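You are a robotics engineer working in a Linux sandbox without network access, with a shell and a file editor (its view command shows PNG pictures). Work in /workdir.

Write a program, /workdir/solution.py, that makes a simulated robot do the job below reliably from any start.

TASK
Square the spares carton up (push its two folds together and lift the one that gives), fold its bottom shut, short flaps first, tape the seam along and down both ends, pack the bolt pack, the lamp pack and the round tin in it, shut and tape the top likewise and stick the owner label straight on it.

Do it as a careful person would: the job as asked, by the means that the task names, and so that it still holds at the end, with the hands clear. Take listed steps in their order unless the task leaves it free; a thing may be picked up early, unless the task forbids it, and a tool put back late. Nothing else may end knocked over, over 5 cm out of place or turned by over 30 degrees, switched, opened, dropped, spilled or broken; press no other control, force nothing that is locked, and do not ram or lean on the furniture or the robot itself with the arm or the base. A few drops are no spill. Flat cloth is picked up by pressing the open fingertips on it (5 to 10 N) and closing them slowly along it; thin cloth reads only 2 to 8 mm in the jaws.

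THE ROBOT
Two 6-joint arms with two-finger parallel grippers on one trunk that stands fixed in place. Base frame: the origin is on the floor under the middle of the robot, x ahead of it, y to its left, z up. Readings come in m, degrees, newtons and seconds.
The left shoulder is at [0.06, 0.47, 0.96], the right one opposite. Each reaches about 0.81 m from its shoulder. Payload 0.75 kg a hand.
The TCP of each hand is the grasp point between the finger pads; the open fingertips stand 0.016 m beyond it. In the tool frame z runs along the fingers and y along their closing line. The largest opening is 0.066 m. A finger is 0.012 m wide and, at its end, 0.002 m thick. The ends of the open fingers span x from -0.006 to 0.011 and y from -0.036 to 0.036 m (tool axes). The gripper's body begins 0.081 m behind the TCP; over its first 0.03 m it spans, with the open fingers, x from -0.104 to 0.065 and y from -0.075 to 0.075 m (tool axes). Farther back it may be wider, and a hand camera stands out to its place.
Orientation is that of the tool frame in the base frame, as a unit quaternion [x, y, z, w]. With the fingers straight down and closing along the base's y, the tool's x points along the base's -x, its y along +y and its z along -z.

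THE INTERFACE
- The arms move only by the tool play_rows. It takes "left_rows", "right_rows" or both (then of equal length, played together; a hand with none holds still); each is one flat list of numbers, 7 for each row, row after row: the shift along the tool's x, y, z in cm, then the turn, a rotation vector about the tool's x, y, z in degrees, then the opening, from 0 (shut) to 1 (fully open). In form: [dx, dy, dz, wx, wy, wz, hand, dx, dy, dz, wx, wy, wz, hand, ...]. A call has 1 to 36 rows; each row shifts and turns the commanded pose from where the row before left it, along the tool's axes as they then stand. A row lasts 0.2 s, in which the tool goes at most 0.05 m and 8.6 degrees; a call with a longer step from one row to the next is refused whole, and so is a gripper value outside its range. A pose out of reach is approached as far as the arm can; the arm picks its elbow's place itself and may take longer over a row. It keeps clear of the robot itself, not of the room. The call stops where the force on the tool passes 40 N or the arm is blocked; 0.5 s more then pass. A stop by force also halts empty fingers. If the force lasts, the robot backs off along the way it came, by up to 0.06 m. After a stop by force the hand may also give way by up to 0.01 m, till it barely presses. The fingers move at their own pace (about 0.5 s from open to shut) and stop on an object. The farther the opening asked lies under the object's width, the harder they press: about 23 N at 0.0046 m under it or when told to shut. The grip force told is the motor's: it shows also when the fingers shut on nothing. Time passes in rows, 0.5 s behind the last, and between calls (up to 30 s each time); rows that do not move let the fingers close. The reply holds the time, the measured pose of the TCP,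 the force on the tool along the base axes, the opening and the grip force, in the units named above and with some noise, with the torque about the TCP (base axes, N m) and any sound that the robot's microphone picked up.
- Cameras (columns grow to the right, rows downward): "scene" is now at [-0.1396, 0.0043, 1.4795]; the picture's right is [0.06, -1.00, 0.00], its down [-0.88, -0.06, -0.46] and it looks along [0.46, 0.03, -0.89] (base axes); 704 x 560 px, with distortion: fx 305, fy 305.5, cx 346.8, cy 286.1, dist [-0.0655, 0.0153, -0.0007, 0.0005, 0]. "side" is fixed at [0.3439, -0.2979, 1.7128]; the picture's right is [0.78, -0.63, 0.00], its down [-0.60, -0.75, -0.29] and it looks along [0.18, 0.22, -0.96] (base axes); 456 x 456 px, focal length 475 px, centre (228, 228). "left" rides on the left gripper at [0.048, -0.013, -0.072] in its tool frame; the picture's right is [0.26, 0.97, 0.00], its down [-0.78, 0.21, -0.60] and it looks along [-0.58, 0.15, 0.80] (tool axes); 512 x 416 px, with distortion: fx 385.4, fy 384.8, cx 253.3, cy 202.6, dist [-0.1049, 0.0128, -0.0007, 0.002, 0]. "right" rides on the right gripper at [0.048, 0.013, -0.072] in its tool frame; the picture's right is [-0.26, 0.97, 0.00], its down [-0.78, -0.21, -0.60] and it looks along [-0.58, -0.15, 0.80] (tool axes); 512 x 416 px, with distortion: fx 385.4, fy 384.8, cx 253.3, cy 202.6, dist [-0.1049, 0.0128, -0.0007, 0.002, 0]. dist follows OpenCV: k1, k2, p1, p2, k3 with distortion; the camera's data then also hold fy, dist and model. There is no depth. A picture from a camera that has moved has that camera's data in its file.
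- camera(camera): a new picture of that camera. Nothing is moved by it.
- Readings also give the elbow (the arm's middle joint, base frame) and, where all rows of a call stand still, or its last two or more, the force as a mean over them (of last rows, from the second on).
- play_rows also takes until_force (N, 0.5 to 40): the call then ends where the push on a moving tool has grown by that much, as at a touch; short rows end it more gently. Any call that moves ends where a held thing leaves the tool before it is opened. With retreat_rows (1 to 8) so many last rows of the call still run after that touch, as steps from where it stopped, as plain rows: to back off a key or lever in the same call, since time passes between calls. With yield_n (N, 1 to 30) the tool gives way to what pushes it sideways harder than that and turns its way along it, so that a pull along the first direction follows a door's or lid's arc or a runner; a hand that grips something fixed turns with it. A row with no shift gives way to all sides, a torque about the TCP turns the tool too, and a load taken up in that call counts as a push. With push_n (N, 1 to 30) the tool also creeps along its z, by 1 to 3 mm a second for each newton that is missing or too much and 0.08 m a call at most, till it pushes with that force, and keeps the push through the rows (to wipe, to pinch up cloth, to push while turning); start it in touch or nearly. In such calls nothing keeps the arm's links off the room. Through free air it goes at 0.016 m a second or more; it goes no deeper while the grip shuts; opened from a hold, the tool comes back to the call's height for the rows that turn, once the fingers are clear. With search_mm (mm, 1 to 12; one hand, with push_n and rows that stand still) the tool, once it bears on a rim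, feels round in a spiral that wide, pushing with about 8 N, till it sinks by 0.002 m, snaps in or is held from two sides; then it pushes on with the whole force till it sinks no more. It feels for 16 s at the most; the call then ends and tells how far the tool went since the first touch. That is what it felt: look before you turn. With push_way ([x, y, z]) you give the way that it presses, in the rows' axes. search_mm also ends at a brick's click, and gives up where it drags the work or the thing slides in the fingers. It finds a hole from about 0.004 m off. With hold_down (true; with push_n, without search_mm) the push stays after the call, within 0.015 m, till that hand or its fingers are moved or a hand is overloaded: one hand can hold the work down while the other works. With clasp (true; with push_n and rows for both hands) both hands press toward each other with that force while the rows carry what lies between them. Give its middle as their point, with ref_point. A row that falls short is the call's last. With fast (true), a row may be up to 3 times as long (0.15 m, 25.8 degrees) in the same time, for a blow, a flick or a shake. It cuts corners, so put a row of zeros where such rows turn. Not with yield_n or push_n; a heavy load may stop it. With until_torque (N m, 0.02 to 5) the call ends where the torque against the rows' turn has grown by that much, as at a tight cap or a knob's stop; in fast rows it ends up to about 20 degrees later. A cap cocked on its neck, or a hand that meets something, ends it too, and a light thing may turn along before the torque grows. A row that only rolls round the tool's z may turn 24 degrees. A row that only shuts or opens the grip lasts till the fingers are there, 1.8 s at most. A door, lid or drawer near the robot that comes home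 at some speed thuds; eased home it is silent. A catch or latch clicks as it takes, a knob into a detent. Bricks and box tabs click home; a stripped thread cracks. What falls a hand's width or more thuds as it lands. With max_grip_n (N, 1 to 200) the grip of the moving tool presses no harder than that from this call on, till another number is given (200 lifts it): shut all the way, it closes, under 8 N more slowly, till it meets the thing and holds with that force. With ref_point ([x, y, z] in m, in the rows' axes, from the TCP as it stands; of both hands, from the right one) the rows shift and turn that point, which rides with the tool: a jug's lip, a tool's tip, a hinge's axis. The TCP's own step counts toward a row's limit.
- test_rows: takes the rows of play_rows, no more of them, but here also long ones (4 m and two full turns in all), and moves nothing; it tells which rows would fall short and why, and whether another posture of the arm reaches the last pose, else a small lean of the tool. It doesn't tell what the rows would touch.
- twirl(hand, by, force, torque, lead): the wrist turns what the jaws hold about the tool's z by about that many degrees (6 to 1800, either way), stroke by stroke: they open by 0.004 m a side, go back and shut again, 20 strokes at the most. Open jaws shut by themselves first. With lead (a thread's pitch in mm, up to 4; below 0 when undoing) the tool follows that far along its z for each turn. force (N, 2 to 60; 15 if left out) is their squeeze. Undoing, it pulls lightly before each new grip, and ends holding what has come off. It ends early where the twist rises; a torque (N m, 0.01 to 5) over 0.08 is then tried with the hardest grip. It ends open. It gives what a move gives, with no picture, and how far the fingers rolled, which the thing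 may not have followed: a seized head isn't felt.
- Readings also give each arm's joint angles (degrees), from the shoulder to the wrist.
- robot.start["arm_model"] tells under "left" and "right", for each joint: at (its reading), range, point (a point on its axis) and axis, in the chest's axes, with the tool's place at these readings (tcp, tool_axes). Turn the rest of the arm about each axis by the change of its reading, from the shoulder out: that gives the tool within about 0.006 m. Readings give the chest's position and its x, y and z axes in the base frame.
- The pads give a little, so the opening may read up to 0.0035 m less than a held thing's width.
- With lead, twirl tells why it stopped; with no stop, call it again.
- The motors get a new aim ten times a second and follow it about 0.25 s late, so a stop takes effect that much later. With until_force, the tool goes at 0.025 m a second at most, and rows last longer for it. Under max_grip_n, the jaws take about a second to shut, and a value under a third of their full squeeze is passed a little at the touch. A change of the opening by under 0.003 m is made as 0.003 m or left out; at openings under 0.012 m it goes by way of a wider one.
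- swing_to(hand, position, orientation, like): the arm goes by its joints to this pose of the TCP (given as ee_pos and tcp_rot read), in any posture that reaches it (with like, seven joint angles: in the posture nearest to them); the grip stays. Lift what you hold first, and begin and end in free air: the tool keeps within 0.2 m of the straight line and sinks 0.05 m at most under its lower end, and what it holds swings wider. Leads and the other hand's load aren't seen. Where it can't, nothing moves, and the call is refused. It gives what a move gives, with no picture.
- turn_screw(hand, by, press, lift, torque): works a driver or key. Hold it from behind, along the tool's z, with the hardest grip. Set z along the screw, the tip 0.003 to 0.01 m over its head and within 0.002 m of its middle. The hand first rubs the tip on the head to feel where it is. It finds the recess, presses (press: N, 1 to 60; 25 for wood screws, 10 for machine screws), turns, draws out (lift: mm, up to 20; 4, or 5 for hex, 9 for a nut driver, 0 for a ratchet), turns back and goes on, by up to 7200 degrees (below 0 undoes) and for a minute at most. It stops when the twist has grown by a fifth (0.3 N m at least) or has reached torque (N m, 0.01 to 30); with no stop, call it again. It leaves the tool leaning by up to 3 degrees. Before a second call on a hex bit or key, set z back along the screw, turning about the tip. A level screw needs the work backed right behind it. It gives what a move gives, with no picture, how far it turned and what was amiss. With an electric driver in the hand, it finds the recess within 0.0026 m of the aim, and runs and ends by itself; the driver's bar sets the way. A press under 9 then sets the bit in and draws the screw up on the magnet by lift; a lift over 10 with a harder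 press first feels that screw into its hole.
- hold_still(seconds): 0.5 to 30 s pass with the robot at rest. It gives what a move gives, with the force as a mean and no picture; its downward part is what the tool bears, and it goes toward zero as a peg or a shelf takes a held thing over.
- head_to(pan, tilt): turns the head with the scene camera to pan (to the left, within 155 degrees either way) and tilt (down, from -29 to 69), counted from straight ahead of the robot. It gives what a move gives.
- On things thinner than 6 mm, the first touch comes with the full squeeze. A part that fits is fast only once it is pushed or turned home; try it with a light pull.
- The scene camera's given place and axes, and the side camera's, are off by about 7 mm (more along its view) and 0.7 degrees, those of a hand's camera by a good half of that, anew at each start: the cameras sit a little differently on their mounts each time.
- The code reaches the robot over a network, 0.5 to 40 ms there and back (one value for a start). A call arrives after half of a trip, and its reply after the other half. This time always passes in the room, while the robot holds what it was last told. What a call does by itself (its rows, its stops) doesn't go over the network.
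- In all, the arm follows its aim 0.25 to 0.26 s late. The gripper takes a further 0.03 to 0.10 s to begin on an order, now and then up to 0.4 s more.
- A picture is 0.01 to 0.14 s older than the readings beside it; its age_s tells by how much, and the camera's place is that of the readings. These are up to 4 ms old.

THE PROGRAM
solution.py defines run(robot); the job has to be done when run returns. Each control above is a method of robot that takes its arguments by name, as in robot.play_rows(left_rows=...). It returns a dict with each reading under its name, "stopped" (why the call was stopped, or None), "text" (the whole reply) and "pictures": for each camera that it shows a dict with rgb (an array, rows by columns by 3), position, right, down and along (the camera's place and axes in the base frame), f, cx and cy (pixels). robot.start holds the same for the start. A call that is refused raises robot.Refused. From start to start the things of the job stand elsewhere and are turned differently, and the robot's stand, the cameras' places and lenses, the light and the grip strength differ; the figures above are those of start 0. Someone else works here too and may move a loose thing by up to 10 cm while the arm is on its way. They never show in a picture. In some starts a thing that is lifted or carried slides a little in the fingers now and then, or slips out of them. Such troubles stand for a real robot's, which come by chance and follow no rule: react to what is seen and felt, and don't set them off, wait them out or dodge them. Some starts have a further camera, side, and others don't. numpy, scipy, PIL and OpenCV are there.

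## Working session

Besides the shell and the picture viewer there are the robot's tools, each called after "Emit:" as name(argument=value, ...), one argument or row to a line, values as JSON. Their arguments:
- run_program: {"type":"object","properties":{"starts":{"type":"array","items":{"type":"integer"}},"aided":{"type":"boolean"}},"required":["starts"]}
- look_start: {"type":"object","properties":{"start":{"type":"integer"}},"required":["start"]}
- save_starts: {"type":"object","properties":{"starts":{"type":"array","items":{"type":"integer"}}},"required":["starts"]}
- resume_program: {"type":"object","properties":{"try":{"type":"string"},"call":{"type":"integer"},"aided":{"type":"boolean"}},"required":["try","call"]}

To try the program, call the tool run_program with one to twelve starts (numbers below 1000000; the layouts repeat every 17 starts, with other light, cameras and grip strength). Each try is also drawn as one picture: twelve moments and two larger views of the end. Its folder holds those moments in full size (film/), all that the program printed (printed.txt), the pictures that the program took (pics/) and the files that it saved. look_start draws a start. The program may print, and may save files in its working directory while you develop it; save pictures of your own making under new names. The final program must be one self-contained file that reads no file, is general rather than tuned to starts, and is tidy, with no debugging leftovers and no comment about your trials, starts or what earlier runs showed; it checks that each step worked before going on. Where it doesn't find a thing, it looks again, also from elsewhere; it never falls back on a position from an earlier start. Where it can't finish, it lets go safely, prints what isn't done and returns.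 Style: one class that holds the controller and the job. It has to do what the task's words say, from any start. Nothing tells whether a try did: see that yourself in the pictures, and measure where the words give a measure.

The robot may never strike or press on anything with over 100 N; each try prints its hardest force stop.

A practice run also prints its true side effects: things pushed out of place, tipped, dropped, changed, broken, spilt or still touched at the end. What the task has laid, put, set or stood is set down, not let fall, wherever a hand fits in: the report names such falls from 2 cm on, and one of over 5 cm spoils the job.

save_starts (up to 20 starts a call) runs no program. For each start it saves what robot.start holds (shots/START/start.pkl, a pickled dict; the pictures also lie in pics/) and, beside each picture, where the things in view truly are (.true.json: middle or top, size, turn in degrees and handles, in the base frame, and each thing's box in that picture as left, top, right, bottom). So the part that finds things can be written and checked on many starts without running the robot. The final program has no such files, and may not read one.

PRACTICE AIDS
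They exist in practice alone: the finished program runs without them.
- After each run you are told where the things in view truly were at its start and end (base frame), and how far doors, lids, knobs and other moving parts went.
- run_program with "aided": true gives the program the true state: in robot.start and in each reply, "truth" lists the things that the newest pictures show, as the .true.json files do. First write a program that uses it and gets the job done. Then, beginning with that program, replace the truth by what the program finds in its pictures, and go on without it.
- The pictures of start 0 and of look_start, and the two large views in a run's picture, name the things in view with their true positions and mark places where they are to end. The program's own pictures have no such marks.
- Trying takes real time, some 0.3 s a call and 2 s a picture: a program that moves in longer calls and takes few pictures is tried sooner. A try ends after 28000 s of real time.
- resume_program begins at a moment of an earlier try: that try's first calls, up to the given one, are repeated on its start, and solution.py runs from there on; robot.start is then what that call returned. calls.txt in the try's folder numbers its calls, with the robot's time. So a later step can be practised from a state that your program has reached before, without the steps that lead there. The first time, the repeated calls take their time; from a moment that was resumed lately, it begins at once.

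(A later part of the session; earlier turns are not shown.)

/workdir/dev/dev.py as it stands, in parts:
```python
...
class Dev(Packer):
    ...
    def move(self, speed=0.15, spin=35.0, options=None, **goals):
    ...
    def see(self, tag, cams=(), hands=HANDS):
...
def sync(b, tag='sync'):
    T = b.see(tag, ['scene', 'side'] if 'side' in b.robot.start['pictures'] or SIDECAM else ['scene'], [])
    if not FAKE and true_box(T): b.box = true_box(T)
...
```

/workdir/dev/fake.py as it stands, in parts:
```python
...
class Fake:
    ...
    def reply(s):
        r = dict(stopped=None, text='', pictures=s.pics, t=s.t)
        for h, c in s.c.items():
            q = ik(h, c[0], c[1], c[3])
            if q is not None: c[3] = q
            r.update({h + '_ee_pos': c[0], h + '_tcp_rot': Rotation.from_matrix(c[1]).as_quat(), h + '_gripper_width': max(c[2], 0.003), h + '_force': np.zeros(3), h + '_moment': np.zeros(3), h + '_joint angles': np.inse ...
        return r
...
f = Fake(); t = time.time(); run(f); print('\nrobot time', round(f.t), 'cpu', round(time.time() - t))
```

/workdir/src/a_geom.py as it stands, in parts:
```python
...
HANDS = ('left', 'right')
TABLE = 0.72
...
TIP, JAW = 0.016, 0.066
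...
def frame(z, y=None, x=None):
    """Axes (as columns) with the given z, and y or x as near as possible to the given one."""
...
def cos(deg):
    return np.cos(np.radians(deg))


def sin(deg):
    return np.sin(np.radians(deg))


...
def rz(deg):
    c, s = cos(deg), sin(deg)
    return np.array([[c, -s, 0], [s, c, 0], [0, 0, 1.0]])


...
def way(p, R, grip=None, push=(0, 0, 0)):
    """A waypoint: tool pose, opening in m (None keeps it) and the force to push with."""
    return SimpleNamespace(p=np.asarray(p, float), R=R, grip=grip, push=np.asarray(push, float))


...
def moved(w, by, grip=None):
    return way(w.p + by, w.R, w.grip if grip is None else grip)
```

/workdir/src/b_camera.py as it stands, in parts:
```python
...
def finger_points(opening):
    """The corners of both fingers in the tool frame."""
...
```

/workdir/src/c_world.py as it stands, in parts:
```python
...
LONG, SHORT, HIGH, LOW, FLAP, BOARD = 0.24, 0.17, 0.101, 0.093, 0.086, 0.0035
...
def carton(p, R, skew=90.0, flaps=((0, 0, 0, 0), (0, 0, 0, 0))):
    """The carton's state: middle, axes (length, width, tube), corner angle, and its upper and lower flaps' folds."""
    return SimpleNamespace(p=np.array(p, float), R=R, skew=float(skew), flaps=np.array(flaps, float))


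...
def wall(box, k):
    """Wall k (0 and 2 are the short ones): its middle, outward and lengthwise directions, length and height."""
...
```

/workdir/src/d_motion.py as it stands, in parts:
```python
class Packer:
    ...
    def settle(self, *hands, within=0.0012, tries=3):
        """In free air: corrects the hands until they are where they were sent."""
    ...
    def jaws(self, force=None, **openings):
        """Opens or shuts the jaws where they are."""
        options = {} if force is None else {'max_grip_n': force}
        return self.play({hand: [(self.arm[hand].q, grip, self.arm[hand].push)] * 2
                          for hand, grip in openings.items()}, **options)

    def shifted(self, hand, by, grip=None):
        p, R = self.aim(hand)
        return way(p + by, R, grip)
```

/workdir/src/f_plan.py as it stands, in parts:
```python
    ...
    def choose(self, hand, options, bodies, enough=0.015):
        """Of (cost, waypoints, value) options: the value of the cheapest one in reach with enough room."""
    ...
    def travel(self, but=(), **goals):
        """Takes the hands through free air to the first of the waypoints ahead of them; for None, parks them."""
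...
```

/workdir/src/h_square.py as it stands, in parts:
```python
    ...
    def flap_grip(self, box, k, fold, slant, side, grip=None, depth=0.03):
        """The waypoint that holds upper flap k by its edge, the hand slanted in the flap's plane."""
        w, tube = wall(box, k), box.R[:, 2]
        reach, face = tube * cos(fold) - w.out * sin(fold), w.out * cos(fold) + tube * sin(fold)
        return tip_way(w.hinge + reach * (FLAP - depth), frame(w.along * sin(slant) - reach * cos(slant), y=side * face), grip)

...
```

```bash
cd /workdir && cat dev/dog.py dev/truth.py dev/dev.py dev/fake.py dev/e17.py dev/e13.py dev/e14.py dev/e15.py dev/m.py dev/lib2.py
```

```text
import faulthandler as _fh, sys as _sys, signal as _sig
_LIMIT = 600
_fh.dump_traceback_later(_LIMIT + 60, exit=True, file=_sys.__stderr__)
def _late(*a):
    raise TimeoutError('watchdog')
_sig.signal(_sig.SIGALRM, _late); _sig.alarm(_LIMIT)

def true_box(T):
    names = ('left', 'back', 'right', 'front')
    flaps = [[T.get(f'{n} {e} flap', {}).get('now', 0) for n in names] for e in ('top', 'bottom')]
    def pairs(skew):
        P = panels(carton(np.zeros(3), np.eye(3), skew, flaps)); A = []; B = []
        for k, n in enumerate(names):
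            t = T.get('' if n == 'front' else n + ' wall')
            if t: A.append(P[k].p); B.append(t['centre'])
            for j, e in enumerate(('top', 'bottom')):
                t, f = T.get(f'{n} {e} flap'), P[4 + 4 * j + k]
                if t: A += [f.p, f.p - f.R[:, 1] * FLAP / 2]; B += [t['centre'], t['pivot']]
        return np.array(A), np.array(B)
    sk = [180 - t['now'] if n == 'back wall' else t['now'] for n, t in T.items() if n.endswith(' wall')]
    best = None
    for skew in sk[:1] or range(2, 179):
        A, B = pairs(skew)
        if len(A) < 4: return None
        u, _, vt = np.linalg.svd((B - B.mean(0)).T @ (A - A.mean(0)))
        R = u @ np.diag([1, 1, np.linalg.det(u @ vt)]) @ vt; p = B.mean(0) - R @ A.mean(0)
        e = np.abs(A @ R.T + p - B).max()
        if best is None or e < best[0]: best = (e, carton(p, R, skew, flaps))
    c = best[1]; c.err = best[0]
    if c.R[2, 2] < -0.7:
        c.R = c.R @ rx(180); c.skew = 180 - c.skew; c.flaps = c.flaps[::-1][:, [0, 3, 2, 1]]
    if c.R[2, 2] > 0.7 and c.R[:, 0] @ (Y - 0.8 * X) < 0:
        c.R = c.R @ rz(180); c.flaps = c.flaps[:, [2, 3, 0, 1]]
    return c
def show(c):
    return f"C{(c.p*1000).round().astype(int)} h{heading(c.R[:,0]):.0f} r{np.degrees(np.arcsin(c.R[2,0])):.0f} t{np.degrees(np.arccos(min(1,c.R[2,2]))):.0f} s{c.skew:.0f}"
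def true_things(T):
    out = {}
    for n, k in (('bolt pack', 'bolt pack'), ('lamp pack', 'lamp pack'), ('round tin', 'round tin'), ('label feeder', 'feeder'), ('owner label', 'label'), ('red tape gun', 'gun')):
        if n in T: out[k] = body(T[n]['centre'], rz(T[n]['yaw']), T[n]['size'])
    return out
def seed(b, s):
    import glob, json
    T = {}
    for f in glob.glob(f'/workdir/shots/{s}/pics/*.true.json'):
        for t in json.load(open(f))['things']: T[t['name'].replace('spares carton', '').strip()] = t
    T.update(b.T())
    b.box, b.things = true_box(T), true_things(T)
    b.things['leaflet'] = body((b.box.p[0] + 0.32, 0, 0.85), np.eye(3), (0.12, 0.44, 0.27))

import pickle, time, traceback
np.set_printoptions(precision=4, suppress=True, linewidth=200)
DOWN = frame(-Z, Y)
class Spy:
    def __init__(self, robot, n=0):
        self.r, self.n, self.start, self.Refused = robot, n, robot.start, robot.Refused
        self.truth = robot.start.get('truth', [])
    def __getattr__(self, name):
        f = getattr(self.r, name)
        def g(**k):
            r = f(**k)
            self.n += 1
            self.truth = r.get('truth', self.truth)
            extra = [l for l in r['text'].split('\n') if l and not l.startswith(('t:', 'left_', 'right_', 'left joints', 'right joints', 'chest', 'head', 'taken', 'stops so far'))]
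            if extra: print(f'   #{self.n}', ' / '.join(extra).replace(' (the readings are from after the stop); the commanded pose is now the measured one', '')[:200])
            return r
        return g

class Dev(Packer):
    def __init__(self, robot, resume=None, call=0):
        Packer.__init__(self, Spy(robot, call))
        self.states = {}
        if resume:
            import glob
            S = pickle.load(open(glob.glob(f'/workdir/runs/{resume}*/states.pkl')[0], 'rb'))
            k = max(n for n in S if n <= call)
            self.__dict__.update(pickle.loads(S[k]))
            self.states = {n: v for n, v in S.items() if n <= k}
            for a in self.arm.values(): a.__dict__.setdefault('held', np.zeros((0, 3)))
    def keep(self):
        self.states[self.robot.n] = pickle.dumps({k: v for k, v in self.__dict__.items() if k not in ('robot', 'reply', 'states') and not k.startswith('_')})
    def play(self, paths, **o):
        r = Packer.play(self, paths, **o)
        self.keep()
        return r
    def move(self, speed=0.15, spin=35.0, options=None, **goals):
        try:
            return Packer.move(self, speed, spin, options, **goals)
        except RuntimeError:
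            for h, g in goals.items():
                print('   from', h, self.arm[h].q.round())
                for w in (g if isinstance(g, list) else [g])[:14]:
                    q = self.solve(h, w.p, w.R); print('   ', w.p, None if q is None else q.round())
            raise
    def look(self, camera):
        v = Packer.look(self, camera)
        v.truth, v.n = self.T(), self.robot.n
        v.tools = {h: self.pose(h) for h in HANDS}
        self._views = getattr(self, '_views', []) + [v]
        return v
    def T(self):
        return {t['name'].replace('spares carton', '').strip(): t for t in self.robot.truth}
    def see(self, tag, cams=(), hands=HANDS):
        for c in cams: self.robot.camera(camera=c) if c == 'side' else self.look(c)
        T = self.T()
        s = f"#{self.robot.n} {tag}"
        for h in hands:
            p, R = self.pose(h)
            s += f" {h[0].upper()}{(p*1000).round().astype(int)}e{((p-self.aim(h)[0])*1000).round().astype(int)}F{np.round(self.force(h)).astype(int)}w{self.width(h)*1000:.0f}"
        c = true_box(T)
        if c: s += ' | ' + show(c)
        s += ' ' + ' '.join(''.join(w[0] for w in n.split()[:2]) + f"{t['now']:.0f}" for n, t in sorted(T.items()) if 'flap' in n and abs(t['now']) > 1.5)
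        print(' '.join(s.split()).replace('[ ', '['), flush=True)
        self.keep()
        return T

def run(robot):
    b = Dev(robot, *RESUME)
    try:
        main(b)
    except Exception:
        print(''.join(traceback.format_exc().splitlines(True)[-12:]))
    pickle.dump(b.states, open('states.pkl', 'wb'))
    b.keep(); pickle.dump(b.states, open('states.pkl', 'wb'))
    pickle.dump(getattr(b, '_views', []), open('views.pkl', 'wb'))
    if QUIET: print('\n' * 3000)
RESUME = ()
QUIET = False
def peek(b, hand, eye, target, tag='v'):
    best = None
    for a in range(0, 360, 20):
        w = looking(hand, np.array(eye, float), target, rz(a) @ X + 0.01 * Z)
        q = b.solve(hand, w.p, w.R)
        if margin(q) > 3:
            low = min(p[:, 2].min() for p in b.arm_parts(hand, q, JAW))
            s = min(low, 0.80) - 0.0001 * np.abs(q - b.arm[hand].q).sum()
            if low > 0.785 and (best is None or s > best[0]): best = (s, q)
    if best is None: print('no view', eye); return
    b.swing(**{hand: (best[1], None)}); b.see(tag, [hand], hands=[hand])
def _note(self, tag, cams=()): print(tag) if cams is None else self.see(tag, cams)
Dev.note = _note
FAKE = False
def sync(b, tag='sync'):
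    T = b.see(tag, ['scene', 'side'] if 'side' in b.robot.start['pictures'] or SIDECAM else ['scene'], [])
    if not FAKE and true_box(T): b.box = true_box(T)
SIDECAM = True
import sys, os, pickle, glob
os.makedirs('/tmp/fake', exist_ok=True); os.chdir('/tmp/fake')
exec(compile(open('/workdir/solution.py').read(), 'solution.py', 'exec'))
import linecache; linecache.cache['solution.py'] = (0, None, open('/workdir/solution.py').readlines(), 'solution.py')
class Fake:
    class Refused(Exception): pass
    def __init__(s):
        S = pickle.load(open(glob.glob(f'/workdir/runs/{RESUME[0]}*/states.pkl')[0], 'rb'))
        st = pickle.loads(S[max(n for n in S if n <= RESUME[1])])
        s.pics = pickle.load(open('/workdir/shots/0/start.pkl', 'rb'))['pictures']
        s.c = {h: list(st['arm'][h].command) + [st['arm'][h].grip, st['arm'][h].q] for h in HANDS}; s.t = 0
        s.start = s.reply()
    def reply(s):
        r = dict(stopped=None, text='', pictures=s.pics, t=s.t)
        for h, c in s.c.items():
            q = ik(h, c[0], c[1], c[3])
            if q is not None: c[3] = q
            r.update({h + '_ee_pos': c[0], h + '_tcp_rot': Rotation.from_matrix(c[1]).as_quat(), h + '_gripper_width': max(c[2], 0.003), h + '_force': np.zeros(3), h + '_moment': np.zeros(3), h + '_joint angles': np.insert(c[3], 2, 0)})
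        return r
    def play_rows(s, **k):
        for h, c in s.c.items():
            rows = np.reshape(k.get(h + '_rows', []), (-1, 7))
            for r in rows:
                c[:3] = c[0] + c[1] @ r[:3] / 100, c[1] @ turned(r[3:6]), r[6] * JAW
        s.t += 0.7 + 0.2 * max(len(k.get(h + '_rows', [])) for h in HANDS) / 7
        return s.reply()
    def camera(s, **k): return s.reply()
    head_to = hold_still = camera
if len(sys.argv) < 2: Dev.see = lambda self, tag, *a, **k: print(tag, end=', ') or {}
FAKE = True; QUIET = False
f = Fake(); t = time.time(); run(f); print('\nrobot time', round(f.t), 'cpu', round(time.time() - t))
RESUME = ('011_start1', 32)
def main(b):
    seed(b, 1); b.depth = 0.45
    b.square_up(18)
    b.travel(left=None, right=None)
    sync(b)
    b.stand_up()
    b.travel(right=None)
    sync(b)
RESUME = ('011_start4', 32)
def gun(b):
    t = b.T().get('red tape gun')
    if t: print('   gun', t['centre'], t['yaw'], t['tilt'], t['foot_top_z'], t.get('handles'))
def main(b):
    g = np.array([0.565, -0.376, 0.749]); G = rz(-3)
    Rg = ry(-30) @ DOWN; pg = np.array([-0.045, -0.018, 0.0])
    def W(c, G, grip=None): return way(c + G @ pg + [0, 0, 0.002], G @ Rg, grip)
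    b.move(right=[W(g + 0.08 * Z, G, 0.05)]); b.settle('right')
    b.move(right=[W(g, G, 0.05)], speed=0.06); b.see('at', ['right'], ['right'])
    b.jaws(right=0); b.see('shut', [], ['right']); gun(b)
    b.arm['right'].load = (0.3, Rg.T @ np.array([0.06, 0.015, 0]))
    b.move(right=W(g + 0.03 * Z, G), speed=0.04); b.see('up3', ['scene'], ['right']); gun(b)
    b.move(right=W(g + 0.12 * Z, G), speed=0.06); b.see('up12', [], ['right']); gun(b)
    print(b.reply['right_moment'])
    b.move(right=W(g + 0.2 * Z, G), speed=0.06); b.see('up20', ['scene', 'right'], ['right']); gun(b)
    b.move(right=W(g + 0.17 * Z, G), speed=0.06); b.see('up17', [], ['right']); gun(b)
    print(b.reply['right_moment'])
    b.reply = b.robot.hold_still(seconds=5); gun(b)
RESUME = ('019_start4', 45)
def gun(b):
    t = b.T().get('red tape gun')
    if t:
        p, R = b.pose('right')
        print('   gun in hand', ((np.array(t['centre']) - p) @ R @ Rg.T * 1000).round(), ((np.array(t['handles'][0]) - p) @ R @ Rg.T * 1000).round(), t['foot_top_z'], b.reply['right_moment'], [t for t in b.robot.truth if 'tape' in t['name'] and 'gun' not in t['name']])
Rg = ry(-30) @ DOWN; pg = np.array([-0.045, -0.016, 0.002]); roller = np.array([0.142, -0.051, 0])
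def main(b):
    t = -X
    def W(at, lam, push=(0, 0, 0)):
        gx, gy = -(Z * cos(lam) + t * sin(lam)), -(t * cos(lam) - Z * sin(lam))
        G = np.column_stack([gx, gy, np.cross(gx, gy)])
        return way(np.array(at) + G @ (pg - roller), G @ ry(-3) @ Rg, None, push)
    b.arm['right'].load = (0.36, Rg.T @ np.array([0.07, 0.015, 0]))
    RL = rx(-35) @ frame(-Z, x=-Y)
    w = W([0.55, -0.07, 0.85], 30)
    print(b.solve('right', w.p, w.R), b.arm['right'].q)
    b.move(right=w); b.see('turned', ['scene'], ['right']); gun(b)
    b.move(left=[tip_way([0.47, 0.08, 0.8], RL), tip_way([0.47, 0.08, 0.74], RL)], right=W([0.55, -0.07, 0.76], 30))
    b.settle(*HANDS); b.see('above', ['scene']); gun(b)
    b.move(left=tip_way([0.47, 0.08, 0.731], RL, None, (0, 0, -12)), right=W([0.55, -0.07, 0.746], 30, (0, 0, -6)), speed=0.02); b.see('down'); gun(b)
    for x in (0.53, 0.50, 0.46, 0.42):
        b.move(right=W([x, -0.07, 0.746], 30, (0, 0, -6)), speed=0.04); b.see(f'x{x}', [], ['right']); gun(b)
    b.see('rolled', ['scene', 'left'])
    b.move(right=W([0.39, -0.07, 0.776], 30), speed=0.04); b.see('lifted', ['scene', 'left'], ['right']); gun(b)
    for lam in (10, 0, -10, -20, -30):
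        b.move(right=W([0.39, -0.07, 0.776], lam), speed=0.04); b.see(f'lam{lam}', ['left'], ['right']); gun(b)
    b.move(right=W([0.37, -0.07, 0.796], -30), speed=0.04); b.see('pulled', ['scene', 'left'], ['right']); gun(b)
RESUME = ('020_start4', 62)
def gun(b):
    t = b.T().get('red tape gun')
    if t:
        p, R = b.pose('right')
        print('   gun in hand', ((np.array(t['centre']) - p) @ R @ Rg.T * 1000).round(), ((np.array(t['handles'][0]) - p) @ R @ Rg.T * 1000).round(), t['foot_top_z'], b.reply['right_moment'], [t for t in b.robot.truth if 'tape' in t['name'] and 'gun' not in t['name']])
Rg = ry(-30) @ DOWN; pg = np.array([-0.045, -0.016, 0.002]); roller = np.array([0.142, -0.051, 0])
def main(b):
    t = -X
    def W(at, lam, push=(0, 0, 0)):
        gx, gy = -(Z * cos(lam) + t * sin(lam)), -(t * cos(lam) - Z * sin(lam))
        G = np.column_stack([gx, gy, np.cross(gx, gy)])
        return way(np.array(at) + G @ (pg - roller), G @ ry(-3) @ Rg, None, push)
    b.arm['right'].load = (0.36, Rg.T @ np.array([0.07, 0.015, 0]))
    b.move(right=W([0.39, -0.13, 0.776], 30), speed=0.04); b.see('aside', ['scene', 'side'], ['right']); gun(b)
    b.move(left=b.shifted('left', [0, 0.03, 0.12]))
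    peek(b, 'left', [0.47, 0.12, 0.90], [0.46, -0.09, 0.75])
    b.move(right=W([0.39, -0.2, 0.85], 30), speed=0.06); b.see('aside', ['scene', 'left'], ['right']); gun(b)
import sys,cv2,numpy as np,os
# usage: m.py out cols scale files...
out,cols,sc=sys.argv[1],int(sys.argv[2]),float(sys.argv[3])
ims=[]
for f in sys.argv[4:]:
    crop=None
    if ':' in f: f,c=f.split(':'); crop=list(map(int,c.split(',')))
    a=cv2.imread(f)
    if crop: a=a[crop[1]:crop[3],crop[0]:crop[2]]
    a=cv2.resize(a,None,fx=sc,fy=sc,interpolation=cv2.INTER_CUBIC if sc>1 else cv2.INTER_AREA)
    cv2.putText(a,os.path.basename(f)[:-4],(3,14),0,0.5,(0,255,255),1)
    ims.append(a)
H=max(i.shape[0] for i in ims);W=max(i.shape[1] for i in ims)
rows=(len(ims)+cols-1)//cols
c=np.zeros((rows*H,cols*W,3),np.uint8)
for k,a in enumerate(ims): c[k//cols*H:k//cols*H+a.shape[0],k%cols*W:k%cols*W+a.shape[1]]=a
cv2.imwrite(out,c)
import json,glob,os,sys,pickle,time
for f in sorted(glob.glob('/workdir/src/[a-c]*.py')): exec(compile(open(f).read(),f,'exec'))
np.set_printoptions(precision=4, suppress=True, linewidth=200)
def save(f,a): cv2.imwrite(f,a[...,::-1] if a.ndim==3 else a)
```

```bash
cd /workdir && ls runs/024_start1 runs/024_start1/pics runs/024_start1/film | head -100; cat runs/024_start1/printed.txt | tail -80; tail -20 runs/024_start1/calls.txt
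```

```text
runs/024_start1:
calls.txt
film
film.png
pics
printed.txt
solution.py
states.pkl
views.pkl

runs/024_start1/film:
00_32s.png
01_40s.png
02_51s.png
03_57s.png
04_64s.png
05_70s.png
06_76s.png
07_82s.png
08_88s.png
09_91s.png
10_99s.png
11_99s.png

runs/024_start1/pics:
038_scene.json
038_scene.png
060_scene.json
060_scene.png
061_side.json
061_side.png
072_scene.json
072_scene.png
078_scene.json
078_scene.png
079_side.json
079_side.png
chose left 0.0077
chose right 0.0071
#40 pushed L[424 186 734]e[1 3 1]F[-4 22 8]w0 R[427 -243 743]e[1 3 3]F[-4 -22 3]w46 | C[442 -29 727] h91 r0 t90 s2
#41 gave L[425 187 734]e[2 2 1]F[-7 23 10]w0 R[430 -240 770]e[4 4 6]F[0 -19 -3]w46 | C[444 -27 739] h91 r0 t90 s10
#42 55 L[425 185 733]e[2 0 0]F[4 0 3]w0 R[429 -178 875]e[3 -2 4]F[-6 -11 2]w46 | C[442 2 792] h91 r0 t90 s53
#43 moved L[429 70 741]e[1 3 -4]F[4 -4 -9]w0 R[431 -286 880]e[0 -2 2]F[-2 -4 -4]w46 | C[448 -109 799] h90 r2 t90 s59
#44 square L[429 70 762]e[1 1 -1]F[1 0 2]w0 R[434 -199 909]e[3 0 8]F[-6 -7 4]w46 | C[447 -66 828] h90 r9 t90 s96
#45 released L[431 134 740]e[3 -1 3]F[2 -2 -3]w0 R[433 -274 820]e[2 1 3]F[2 1 3]w46 | C[449 -69 764] h90 r0 t90 s28
#49 sync | C[449 -69 764] h90 r0 t90 s28
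chose right 0.0105
#55 scooped L[294 472 1061]e[0 0 2]F[1 -1 -3]w0 R[357 -86 856]e[-1 -1 0]F[1 1 -3]w66 | C[461 -68 779] h93 r-0 t93 s36
#56 pinched L[294 472 1061]e[0 0 3]F[1 -1 -2]w0 R[359 -85 861]e[2 0 5]F[0 -1 -3]w4 | C[468 -61 781] h88 r0 t115 s2 bb-14 ft2 lt-2
#58 hangs L[294 472 1061]e[0 1 3]F[0 -1 -2]w0 R[386 -57 1027]e[0 -1 -1]F[-8 -8 -4]w3 | C[343 -44 889] h90 r-1 t4 s148 bb-3
#59 stands L[294 472 1062]e[0 1 3]F[0 -1 -1]w0 R[506 -57 987]e[1 -1 14]F[-12 -10 4]w3 | C[445 -43 862] h91 r0 t10 s146 bb7 bt4 rb-4 rt-2
#64 sync | C[418 -44 856] h91 r-0 t0 s146
45 69.8 s play_rows
46 71.7 s play_rows
47 76.1 s play_rows
48 76.1 s camera
49 76.2 s camera
50 80.9 s play_rows
51 82.0 s play_rows
52 82.8 s play_rows
53 83.5 s play_rows
54 84.2 s play_rows
55 86.5 s play_rows
56 87.8 s play_rows
57 90.5 s play_rows
58 90.5 s camera
59 93.5 s play_rows
60 95.0 s play_rows
61 96.0 s play_rows
62 99.1 s play_rows
63 99.1 s camera
64 99.2 s camera
```

View /workdir/start0/pics/000_scene.png

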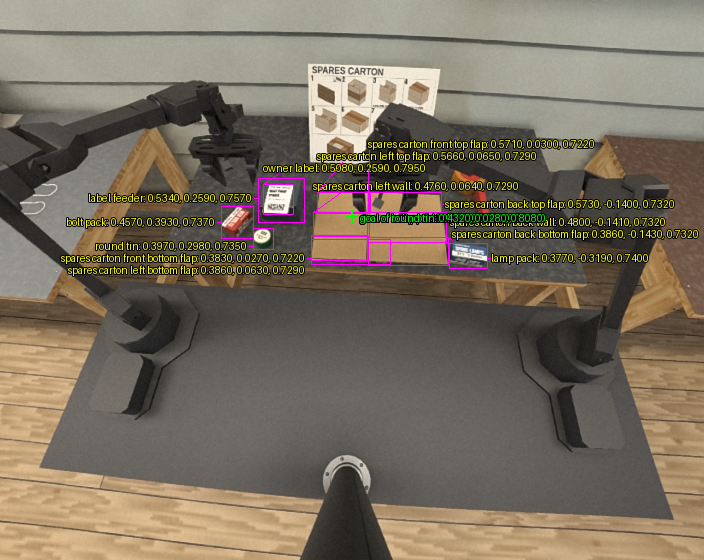

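```bash
cd /workdir && python3 dev/m.py v/a.png 2 2 runs/024_start1/pics/078_scene.png:180,110,560,380 runs/024_start1/pics/079_side.png:60,80,440,380
```

```text
(no output)
```

View /workdir/v/a.png

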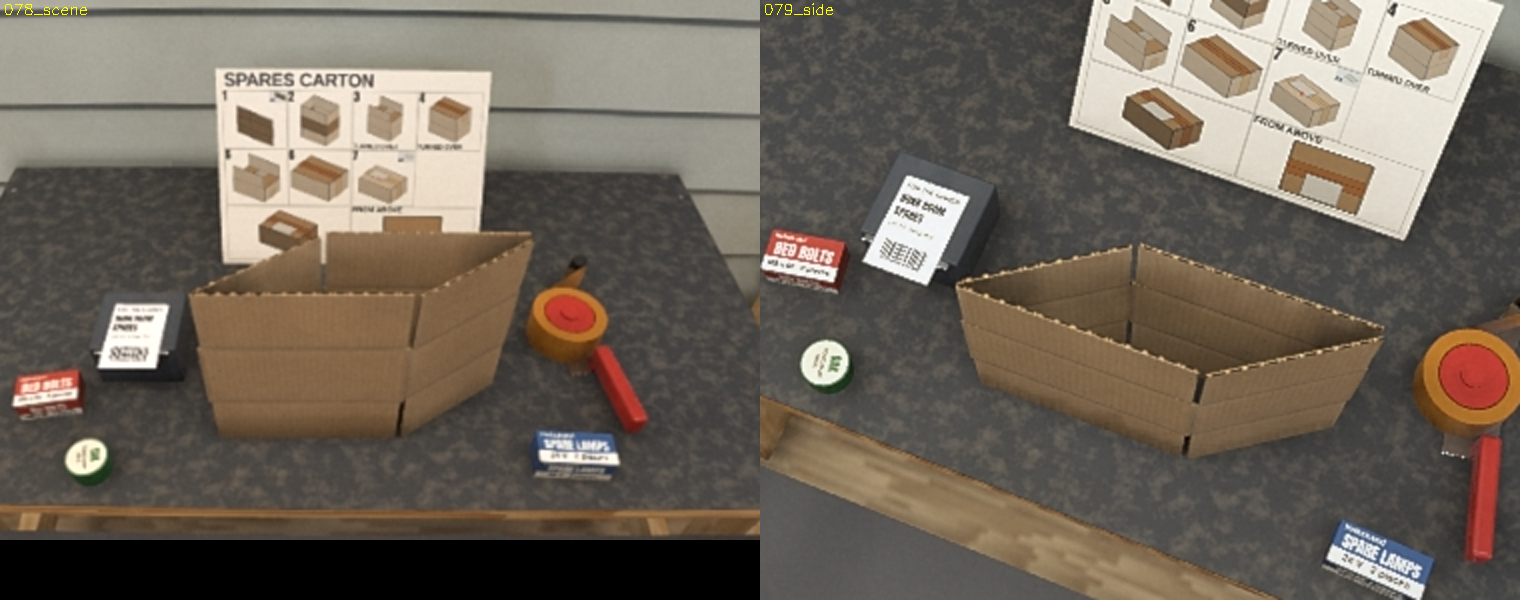

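```bash
cd /workdir && cat > dev/e18.py <<'EOF'
RESUME = ('024_start1', 64)
def main(b):
    b.box = carton([.418, -.044, .8565], rz(91), 146)
    sync(b)
    home = np.array([0.43, -0.025, TABLE + FLAP + HIGH / 2])
    def grips(box, grip=None):
        return {h: b.flap_grip(box, k, 0, 0, sides[h], grip, 0.035) for h, k in (('left', 0), ('right', 2))}
    def go(boxes, **o):
        W = [grips(x) for x in boxes]
        return b.move(**{h: [w[h] for w in W] for h in HANDS}, **o)
    sides = {}
    for h, k in (('left', 0), ('right', 2)):
        opts = []
        for s in (1, -1):
            ways = [b.flap_grip(x, k, 0, 0, s, 0.04, 0.035) for x in (b.box, carton(home, rz(90), 90), carton(home, rz(90), 8))]
            opts.append((0, [moved(ways[0], 0.05 * Z)] + ways, s))
        sides[h] = b.choose(h, opts, [])
    print(sides)
    G = grips(b.box, 0.04)
    b.travel(**{h: [moved(w, 0.05 * Z), w] for h, w in G.items()})
    b.settle(*HANDS)
    b.move(**G, speed=0.06); b.see('astride')
    for target, back, wait in ((60, 110, 0), (30, 100, 0), (30, 100, 8), (10, 90, 0)):
        b.jaws(left=0, right=0)
        up = home + 0.005 * Z
        go([carton(b.box.p + 0.005 * Z, b.box.R, b.box.skew), carton(up, rz(90), 90), carton(up, rz(90), target)], speed=0.05)
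        b.see(f'bent{target}', ['scene']); print(b.reply['left_moment'], b.reply['right_moment'])
        if wait: b.robot.hold_still(seconds=wait)
        go([carton(up, rz(90), back), carton(home, rz(90), back)])
        b.jaws(left=JAW, right=JAW)
        sync(b)
        b.move(**grips(b.box))
    b.robot.hold_still(seconds=10); sync(b)
EOF
./mk dev/e18.py && timeout 200 python3 dev/fake.py
```

```text
sync, chose left 0.0150
chose right 0.0150
{'left': 1, 'right': -1}
astride, bent60, [0. 0. 0.] [0. 0. 0.]
sync, bent30, [0. 0. 0.] [0. 0. 0.]
sync, bent30, [0. 0. 0.] [0. 0. 0.]
sync, bent10, [0. 0. 0.] [0. 0. 0.]
sync, sync, 
robot time 53 cpu 0
```

Emit:
run_program(
  starts=[1],
  aided=true,
)

```text
start 1: the program ran to its end; ended at 0 s after 2 calls; force stops 0; side effects: none; picture: runs/025_start1/film.png
truly, at the start (base frame, m): spares carton middle [0.445, 0.05, 0.722], turned -90.0 degrees; bolt pack middle [0.424, 0.384, 0.737], turned -80.0 degrees; spares carton inside top [0.4, 0.05, 0.808], turned -90.0 degrees; lamp pack middle [0.333, -0.32, 0.74], turned -93.0 degrees; round tin middle [0.318, 0.305, 0.735], turned -167.0 degrees; owner label middle [0.485, 0.265, 0.795], turned -90.0 degrees; spares carton back bottom flap middle [0.351, -0.12, 0.732], turned to 0.0 degrees (shut 90.0, open 0.0); label feeder middle [0.511, 0.265, 0.757], turned -90.0 degrees; spares carton left bottom flap middle [0.355, 0.085, 0.729], turned to 0.0 degrees (shut 90.0, open 0.0); spares carton left wall middle [0.445, 0.085, 0.729], turned to 2.0 degrees (shut 90.0, open 0.0); spares carton front bottom flap middle [0.351, 0.05, 0.722], turned to 0.0 degrees (shut 90.0, open 0.0); spares carton back wall middle [0.445, -0.12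, 0.732], turned to 178.0 degrees (shut 90.0, open 0.0); spares carton left top flap middle [0.535, 0.085, 0.729], turned to 0.0 degrees (shut 90.0, open 0.0); spares carton front top flap middle [0.539, 0.05, 0.722], turned to 0.0 degrees (shut 90.0, open 0.0); spares carton back top flap middle [0.539, -0.12, 0.732], turned to 0.0 degrees (shut 90.0, open 0.0)
truly, at the end (base frame, m): spares carton middle [0.445, 0.05, 0.722], turned -90.0 degrees; bolt pack middle [0.424, 0.384, 0.737], turned -80.0 degrees; spares carton inside top [0.4, 0.05, 0.808], turned -90.0 degrees; lamp pack middle [0.333, -0.32, 0.74], turned -93.0 degrees; round tin middle [0.318, 0.305, 0.735], turned -167.0 degrees; owner label middle [0.485, 0.265, 0.795], turned -90.0 degrees; spares carton back bottom flap middle [0.351, -0.12, 0.732], turned to 0.0 degrees (shut 90.0, open 0.0); label feeder middle [0.511, 0.265, 0.757], turned -90.0 degrees; spares carton left bottom flap middle [0.355, 0.085, 0.729], turned to 0.0 degrees (shut 90.0, open 0.0); spares carton left wall middle [0.445, 0.085, 0.729], turned to 2.0 degrees (shut 90.0, open 0.0); spares carton front bottom flap middle [0.351, 0.05, 0.722], turned to 0.0 degrees (shut 90.0, open 0.0); spares carton back wall middle [0.445, -0.12, 0.732], turned to 178.0 degrees (shut 90.0, open 0.0); spares carton left top flap middle [0.535, 0.085, 0.729], turned to 0.0 degrees (shut 90.0, open 0.0); spares carton front top flap middle [0.539, 0.05, 0.722], turned to 0.0 degrees (shut 90.0, open 0.0); spares carton back top flap middle [0.539, -0.12, 0.732], turned to 0.0 degrees (shut 90.0, open 0.0)
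truly, parts that move: spares carton back bottom flap turns from 90 (shut) to 0 (open) degrees: 0 at the start, 0 to 0 on the way, 0 at the end; spares carton left bottom flap turns from 90 (shut) to 0 (open) degrees: 0 at the start, 0 to 0 on the way, 0 at the end; spares carton left wall turns from 90 (shut) to 0 (open) degrees: 2 at the start, 2 to 2 on the way, 2 at the end; spares carton front bottom flap turns from 90 (shut) to 0 (open) degrees: 0 at the start, 0 to 0 on the way, 0 at the end; spares carton back wall turns from 90 (shut) to 0 (open) degrees: 178 at the start, 178 to 178 on the way, 178 at the end; spares carton left top flap turns from 90 (shut) to 0 (open) degrees: 0 at the start, 0 to 0 on the way, 0 at the end; spares carton front top flap turns from 90 (shut) to 0 (open) degrees: 0 at the start, 0 to 0 on the way, 0 at the end; spares carton back top flap turns from 90 (shut) to 0 (open) degrees: 0 at the start, 0 to 0 on the way, 0 at the end
#66 sync | C[445 -35 727] h90 r-0 t90 s2
Traceback (most recent call last):
  File "solution.py", line 1057, in run
    main(b)
    ~~~~^^^
  File "solution.py", line 1100, in main
    sides[h] = b.choose(h, opts, [])
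               ~~~~~~~~^^^^^^^^^^^^^
  File "solution.py", line 747, in choose
    raise RuntimeError(f'the {hand} arm does not reach the work')
RuntimeError: the left arm does not reach the work
```

Emit:
resume_program(
  try="024_start1",
  call=64,
  aided=true,
)

```text
start 1: the program ran to its end; ended at 164 s after 43 calls; force stops 0; side effects: none; picture: runs/026_start1/film.png
truly, at the start (base frame, m): spares carton middle [0.445, 0.05, 0.722], turned -90.0 degrees; bolt pack middle [0.424, 0.384, 0.737], turned -80.0 degrees; spares carton inside top [0.4, 0.05, 0.808], turned -90.0 degrees; lamp pack middle [0.333, -0.32, 0.74], turned -93.0 degrees; round tin middle [0.318, 0.305, 0.735], turned -167.0 degrees; owner label middle [0.485, 0.265, 0.795], turned -90.0 degrees; spares carton back bottom flap middle [0.351, -0.12, 0.732], turned to 0.0 degrees (shut 90.0, open 0.0); label feeder middle [0.511, 0.265, 0.757], turned -90.0 degrees; spares carton left bottom flap middle [0.355, 0.085, 0.729], turned to 0.0 degrees (shut 90.0, open 0.0); spares carton left wall middle [0.445, 0.085, 0.729], turned to 2.0 degrees (shut 90.0, open 0.0); spares carton front bottom flap middle [0.351, 0.05, 0.722], turned to 0.0 degrees (shut 90.0, open 0.0); spares carton back wall middle [0.445, -0.12, 0.732], turned to 178.0 degrees (shut 90.0, open 0.0); spares carton left top flap middle [0.535, 0.085, 0.729], turned to 0.0 degrees (shut 90.0, open 0.0); spares carton front top flap middle [0.539, 0.05, 0.722], turned to 0.0 degrees (shut 90.0, open 0.0); spares carton back top flap middle [0.539, -0.12, 0.732], turned to 0.0 degrees (shut 90.0, open 0.0)
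truly, at the end (base frame, m): spares carton middle [0.344, -0.025, 0.856], turned -89.0 degrees; bolt pack middle [0.424, 0.384, 0.737], turned -80.0 degrees; spares carton inside top [0.431, -0.024, 0.901], turned -89.0 degrees; lamp pack middle [0.333, -0.32, 0.74], turned -93.0 degrees; round tin middle [0.318, 0.305, 0.735], turned -167.0 degrees; owner label middle [0.485, 0.265, 0.795], turned -90.0 degrees; spares carton left bottom flap middle [0.43, 0.098, 0.946], turned to 0.4 degrees (shut 90.0, open 0.0); spares carton right bottom flap middle [0.433, -0.146, 0.946], turned to -0.1 degrees (shut 90.0, open 0.0); spares carton left wall middle [0.43, 0.098, 0.856], turned to 89.6 degrees (shut 90.0, open 0.0); spares carton right wall middle [0.433, -0.146, 0.856], turned to 89.6 degrees (shut 90.0, open 0.0); spares carton back bottom flap middle [0.518, -0.023, 0.95], turned to -0.5 degrees (shut 90.0, open 0.0); spares carton front bottom flap middle [0.344, -0.025, 0.95], turned to -0.0 degrees (shut 90.0, open 0.0); spares carton back wall middle [0.518, -0.023, 0.856], turned to 90.4 degrees (shut 90.0, open 0.0); spares carton left top flap middle [0.43, 0.099, 0.767], turned to -1.3 degrees (shut 90.0, open 0.0); spares carton right top flap middle [0.433, -0.147, 0.767], turned to -1.3 degrees (shut 90.0, open 0.0); spares carton back top flap middle [0.518, -0.023, 0.763], turned to 0.3 degrees (shut 90.0, open 0.0)
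truly, parts that move: spares carton back bottom flap turns from 90 (shut) to 0 (open) degrees: 0 at the start, -14 to 7 on the way, -0.5 at the end; spares carton left bottom flap turns from 90 (shut) to 0 (open) degrees: 0 at the start, -0.3 to 2.4 on the way, 0.4 at the end; spares carton left wall turns from 90 (shut) to 0 (open) degrees: 2 at the start, 2 to 135 on the way, 89.6 at the end; spares carton front bottom flap turns from 90 (shut) to 0 (open) degrees: 0 at the start, 0 to 0.7 on the way, -0 at the end; spares carton back wall turns from 90 (shut) to 0 (open) degrees: 178 at the start, 45 to 178 on the way, 90.4 at the end; spares carton left top flap turns from 90 (shut) to 0 (open) degrees: 0 at the start, -2 to 0 on the way, -1.3 at the end; spares carton front top flap turns from 90 (shut) to 0 (open) degrees: 0 at the start, 0 to 2.5 on the way, 1.5 at the end; spares carton back top flap turns from 90 (shut) to 0 (open) degrees: 0 at the start, -0.9 to 3.9 on the way, 0.3 at the end
#66 sync | C[418 -44 856] h91 r-0 t0 s146
chose left 0.0150
chose right 0.0150
{'left': 1, 'right': -1}
#71 astride L[420 78 968]e[1 1 -1]F[13 -12 2]w40 R[420 -164 971]e[2 1 1]F[1 2 3]w40 | C[419 -44 856] h91 r-0 t0 s146
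#74 bent60 L[427 98 972]e[-2 1 -3]F[6 -7 0]w3 R[437 -149 976]e[6 -3 1]F[-8 -9 -3]w3 | C[435 -21 862] h93 r-1 t1 s64 lb2
[-0.16, 0.15, -0.34] [0.13, -0.22, -0.11]
#78 sync | C[434 -21 856] h92 r-0 t0 s112
#82 bent30 L[417 88 971]e[-12 -8 -4]F[4 -6 3]w4 R[442 -153 977]e[10 -7 2]F[-2 -5 -2]w4 | C[431 -29 861] h96 r-1 t1 s45 lb2
[0.3, 0.08, -0.66] [-0.22, 0.09, -0.61]
#86 sync | C[433 -22 856] h91 r-0 t0 s101
#90 bent30 L[417 88 974]e[-11 -8 -1]F[1 -4 2]w4 R[442 -153 977]e[11 -7 2]F[-1 -3 -2]w4 | C[429 -30 863] h96 r0 t0 s45 rb2
[0.34, 0.04, -0.7] [-0.2, 0.12, -0.63]
#95 sync | C[430 -20 856] h90 r-0 t0 s100
#99 bent10 L[407 79 973]e[-22 -16 -2]F[-10 3 0]w7 R[448 -157 978]e[17 -12 3]F[-3 -6 -4]w7 | C[430 -38 862] h100 r-1 t2 s45 lb2 rb2
[0.47, 0.04, -1.09] [-0.25, -0.14, -1.04]
#103 sync | C[431 -24 856] h91 r-0 t0 s90
#107 sync | C[431 -24 856] h91 r0 t0 s90
```

```bash
cd /workdir
cat > dev/e19.py <<'EOF'
RESUME = ('026_start1', 107)
def main(b):
    box = b.box
    def push(k, fold, r=0.055, off=0.0):
        w = wall(box, k)
        lean = np.interp(fold, (0, 90, 140), (32, 15, 3))
        R = frame(-Z * cos(lean) - w.out * sin(lean), x=-w.out)
        reach, face = Z * cos(fold) - w.out * sin(fold), w.out * cos(fold) + Z * sin(fold)
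        tips = np.vstack([f[:4] for f in finger_points(0.03)]) @ R.T
        low = tips[(tips @ face).argmin()]; low = low - w.along * (low @ w.along)
        return way(w.hinge + reach * r + face * (0.002 + off) - low, R, 0.03)
    def go(folds, **o): return b.move(left=[push(0, f) for f in folds], right=[push(2, f) for f in folds], **o)
    b.move(left=b.shifted('left', 0.06 * Z), right=b.shifted('right', 0.06 * Z))
    b.move(**{h: [moved(push(k, -15), 0.06 * Z), push(k, -15)] for h, k in (('left', 0), ('right', 2))})
    b.settle(*HANDS)
    go([0, 15, 30], speed=0.05); b.see('30')
    go([45, 60], speed=0.05); b.see('60')
    go([75, 90], speed=0.05); b.see('90', ['scene'])
    go([60, 30, 0], speed=0.08); b.see('free')
    for top in (110, 130, 150):
        go(list(range(30, top + 1, 20)), speed=0.05); b.see(f'{top}', ['scene'])
        go(list(range(top, 0, -20)), speed=0.08); b.see('free')
    b.robot.hold_still(seconds=10); sync(b)
EOF
./mk dev/e19.py && timeout 200 python3 dev/fake.py
```

```text
30, 60, 90, free, 110, free, 130, free, 150, free, sync, 
robot time 34 cpu 0
```

Emit:
resume_program(
  try="026_start1",
  call=107,
  aided=true,
)

```text
start 1: the program ran to its end; ended at 207 s after 22 calls; force stops 0; side effects: none; picture: runs/027_start1/film.png
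truly, at the start (base frame, m): spares carton middle [0.445, 0.05, 0.722], turned -90.0 degrees; bolt pack middle [0.424, 0.384, 0.737], turned -80.0 degrees; spares carton inside top [0.4, 0.05, 0.808], turned -90.0 degrees; lamp pack middle [0.333, -0.32, 0.74], turned -93.0 degrees; round tin middle [0.318, 0.305, 0.735], turned -167.0 degrees; owner label middle [0.485, 0.265, 0.795], turned -90.0 degrees; spares carton back bottom flap middle [0.351, -0.12, 0.732], turned to 0.0 degrees (shut 90.0, open 0.0); label feeder middle [0.511, 0.265, 0.757], turned -90.0 degrees; spares carton left bottom flap middle [0.355, 0.085, 0.729], turned to 0.0 degrees (shut 90.0, open 0.0); spares carton left wall middle [0.445, 0.085, 0.729], turned to 2.0 degrees (shut 90.0, open 0.0); spares carton front bottom flap middle [0.351, 0.05, 0.722], turned to 0.0 degrees (shut 90.0, open 0.0); spares carton back wall middle [0.445, -0.12, 0.732], turned to 178.0 degrees (shut 90.0, open 0.0); spares carton left top flap middle [0.535, 0.085, 0.729], turned to 0.0 degrees (shut 90.0, open 0.0); spares carton front top flap middle [0.539, 0.05, 0.722], turned to 0.0 degrees (shut 90.0, open 0.0); spares carton back top flap middle [0.539, -0.12, 0.732], turned to 0.0 degrees (shut 90.0, open 0.0)
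truly, at the end (base frame, m): spares carton middle [0.34, -0.021, 0.856], turned -89.0 degrees; bolt pack middle [0.424, 0.384, 0.737], turned -80.0 degrees; spares carton inside top [0.427, -0.018, 0.901], turned -89.0 degrees; lamp pack middle [0.333, -0.32, 0.74], turned -93.0 degrees; round tin middle [0.318, 0.305, 0.735], turned -167.0 degrees; owner label middle [0.485, 0.265, 0.795], turned -90.0 degrees; spares carton left bottom flap middle [0.424, 0.06, 0.915], turned to 74.1 degrees (shut 90.0, open 0.0); spares carton right bottom flap middle [0.43, -0.1, 0.915], turned to 73.9 degrees (shut 90.0, open 0.0); spares carton right wall middle [0.43, -0.142, 0.856], turned to 88.7 degrees (shut 90.0, open 0.0); spares carton back bottom flap middle [0.514, -0.02, 0.95], turned to -0.5 degrees (shut 90.0, open 0.0); spares carton front bottom flap middle [0.34, -0.021, 0.95], turned to -0.0 degrees (shut 90.0, open 0.0); spares carton back wall middle [0.514, -0.02, 0.856], turned to 91.3 degrees (shut 90.0, open 0.0); spares carton left top flap middle [0.424, 0.103, 0.767], turned to -1.3 degrees (shut 90.0, open 0.0); spares carton right top flap middle [0.43, -0.143, 0.767], turned to -1.3 degrees (shut 90.0, open 0.0); spares carton back top flap middle [0.513, -0.02, 0.763], turned to 0.6 degrees (shut 90.0, open 0.0); spares carton front top flap middle [0.341, -0.021, 0.763], turned to 1.4 degrees (shut 90.0, open 0.0)
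truly, parts that move: spares carton back bottom flap turns from 90 (shut) to 0 (open) degrees: 0 at the start, -0.5 to 0 on the way, -0.5 at the end; spares carton left bottom flap turns from 90 (shut) to 0 (open) degrees: 0 at the start, -0.3 to 142.2 on the way, 74.1 at the end; spares carton left wall turns from 90 (shut) to 0 (open) degrees: 2 at the start, 2 to 135 on the way, 88.7 at the end; spares carton front bottom flap turns from 90 (shut) to 0 (open) degrees: 0 at the start, 0 to 0.5 on the way, -0 at the end; spares carton back wall turns from 90 (shut) to 0 (open) degrees: 178 at the start, 45 to 178 on the way, 91.3 at the end; spares carton left top flap turns from 90 (shut) to 0 (open) degrees: 0 at the start, -1.4 to 0 on the way, -1.3 at the end; spares carton front top flap turns from 90 (shut) to 0 (open) degrees: 0 at the start, 0 to 1.5 on the way, 1.4 at the end; spares carton back top flap turns from 90 (shut) to 0 (open) degrees: 0 at the start, -0.4 to 1.4 on the way, 0.6 at the end
#113 30 L[441 100 961]e[11 13 -1]F[-7 12 1]w30 R[442 -149 964]e[9 -14 2]F[-7 -11 0]w30 | C[432 -20 856] h91 r0 t0 s90 lb19 rb18
#114 60 L[443 76 945]e[13 10 2]F[-7 13 1]w29 R[442 -124 948]e[9 -11 5]F[-6 -12 1]w30 | C[431 -21 856] h91 r-0 t0 s90 lb54 rb51
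#116 90 L[440 51 926]e[10 6 5]F[-7 11 3]w29 R[441 -100 927]e[8 -7 6]F[-7 -10 2]w30 | C[431 -21 856] h91 r-0 t0 s91 lb86 rb83
#117 free L[430 115 966]e[1 -1 -1]F[9 -6 0]w30 R[436 -165 969]e[3 -1 2]F[9 6 1]w30 | C[426 -20 856] h91 r0 t0 s91 lb42 rb41
#119 110 L[435 47 907]e[5 1 5]F[-8 10 2]w30 R[437 -97 910]e[5 -3 8]F[-6 -8 4]w30 | C[429 -20 856] h91 r0 t0 s91 lb107 rb103
#120 free L[431 105 966]e[2 -1 -1]F[8 -7 1]w30 R[433 -154 968]e[0 0 1]F[9 6 1]w30 | C[427 -20 856] h91 r0 t0 s91 lb54 rb52
#122 130 L[434 52 891]e[4 -2 6]F[-8 8 3]w30 R[436 -100 892]e[3 2 7]F[-6 -8 3]w30 | C[428 -20 856] h91 r0 t0 s91 lb125 rb123
#123 free L[432 106 967]e[2 -1 0]F[9 -6 0]w30 R[434 -155 970]e[1 -1 3]F[10 6 0]w30 | C[426 -20 856] h91 r-0 t0 s91 lb64 rb63
#125 150 L[431 62 877]e[1 -5 5]F[9 -11 1]w30 R[434 -111 878]e[2 5 6]F[2 3 5]w30 | C[427 -20 856] h91 r0 t0 s91 lb142 rb142
#126 free L[431 105 967]e[2 -1 1]F[10 -6 0]w30 R[435 -155 968]e[2 -1 2]F[8 6 0]w30 | C[427 -20 856] h91 r0 t0 s91 lb74 rb74
#129 sync | C[427 -20 856] h92 r0 t0 s91 lb74 rb74
```

```bash
cd /workdir
ls runs/017*/pics runs/018*/pics runs/019*/pics runs/021*/pics | grep -v json
```

```text
runs/017_start4/pics:
100_scene.png
110_scene.png
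111_side.png

runs/018_start4/pics:
038_scene.png
040_right.png
042_right.png
045_right.png
047_right.png
050_right.png

runs/019_start4/pics:
038_scene.png
045_right.png
048_scene.png
051_scene.png
052_right.png

runs/021_start4/pics:
077_left.png
079_scene.png
080_side.png
083_left.png
086_scene.png
087_left.png
```

```bash
cd /workdir && python3 dev/m.py v/a.png 3 1 runs/018_start4/pics/04*_right.png runs/018_start4/pics/050_right.png runs/021_start4/pics/083_left.png
```

```text
(no output)
```

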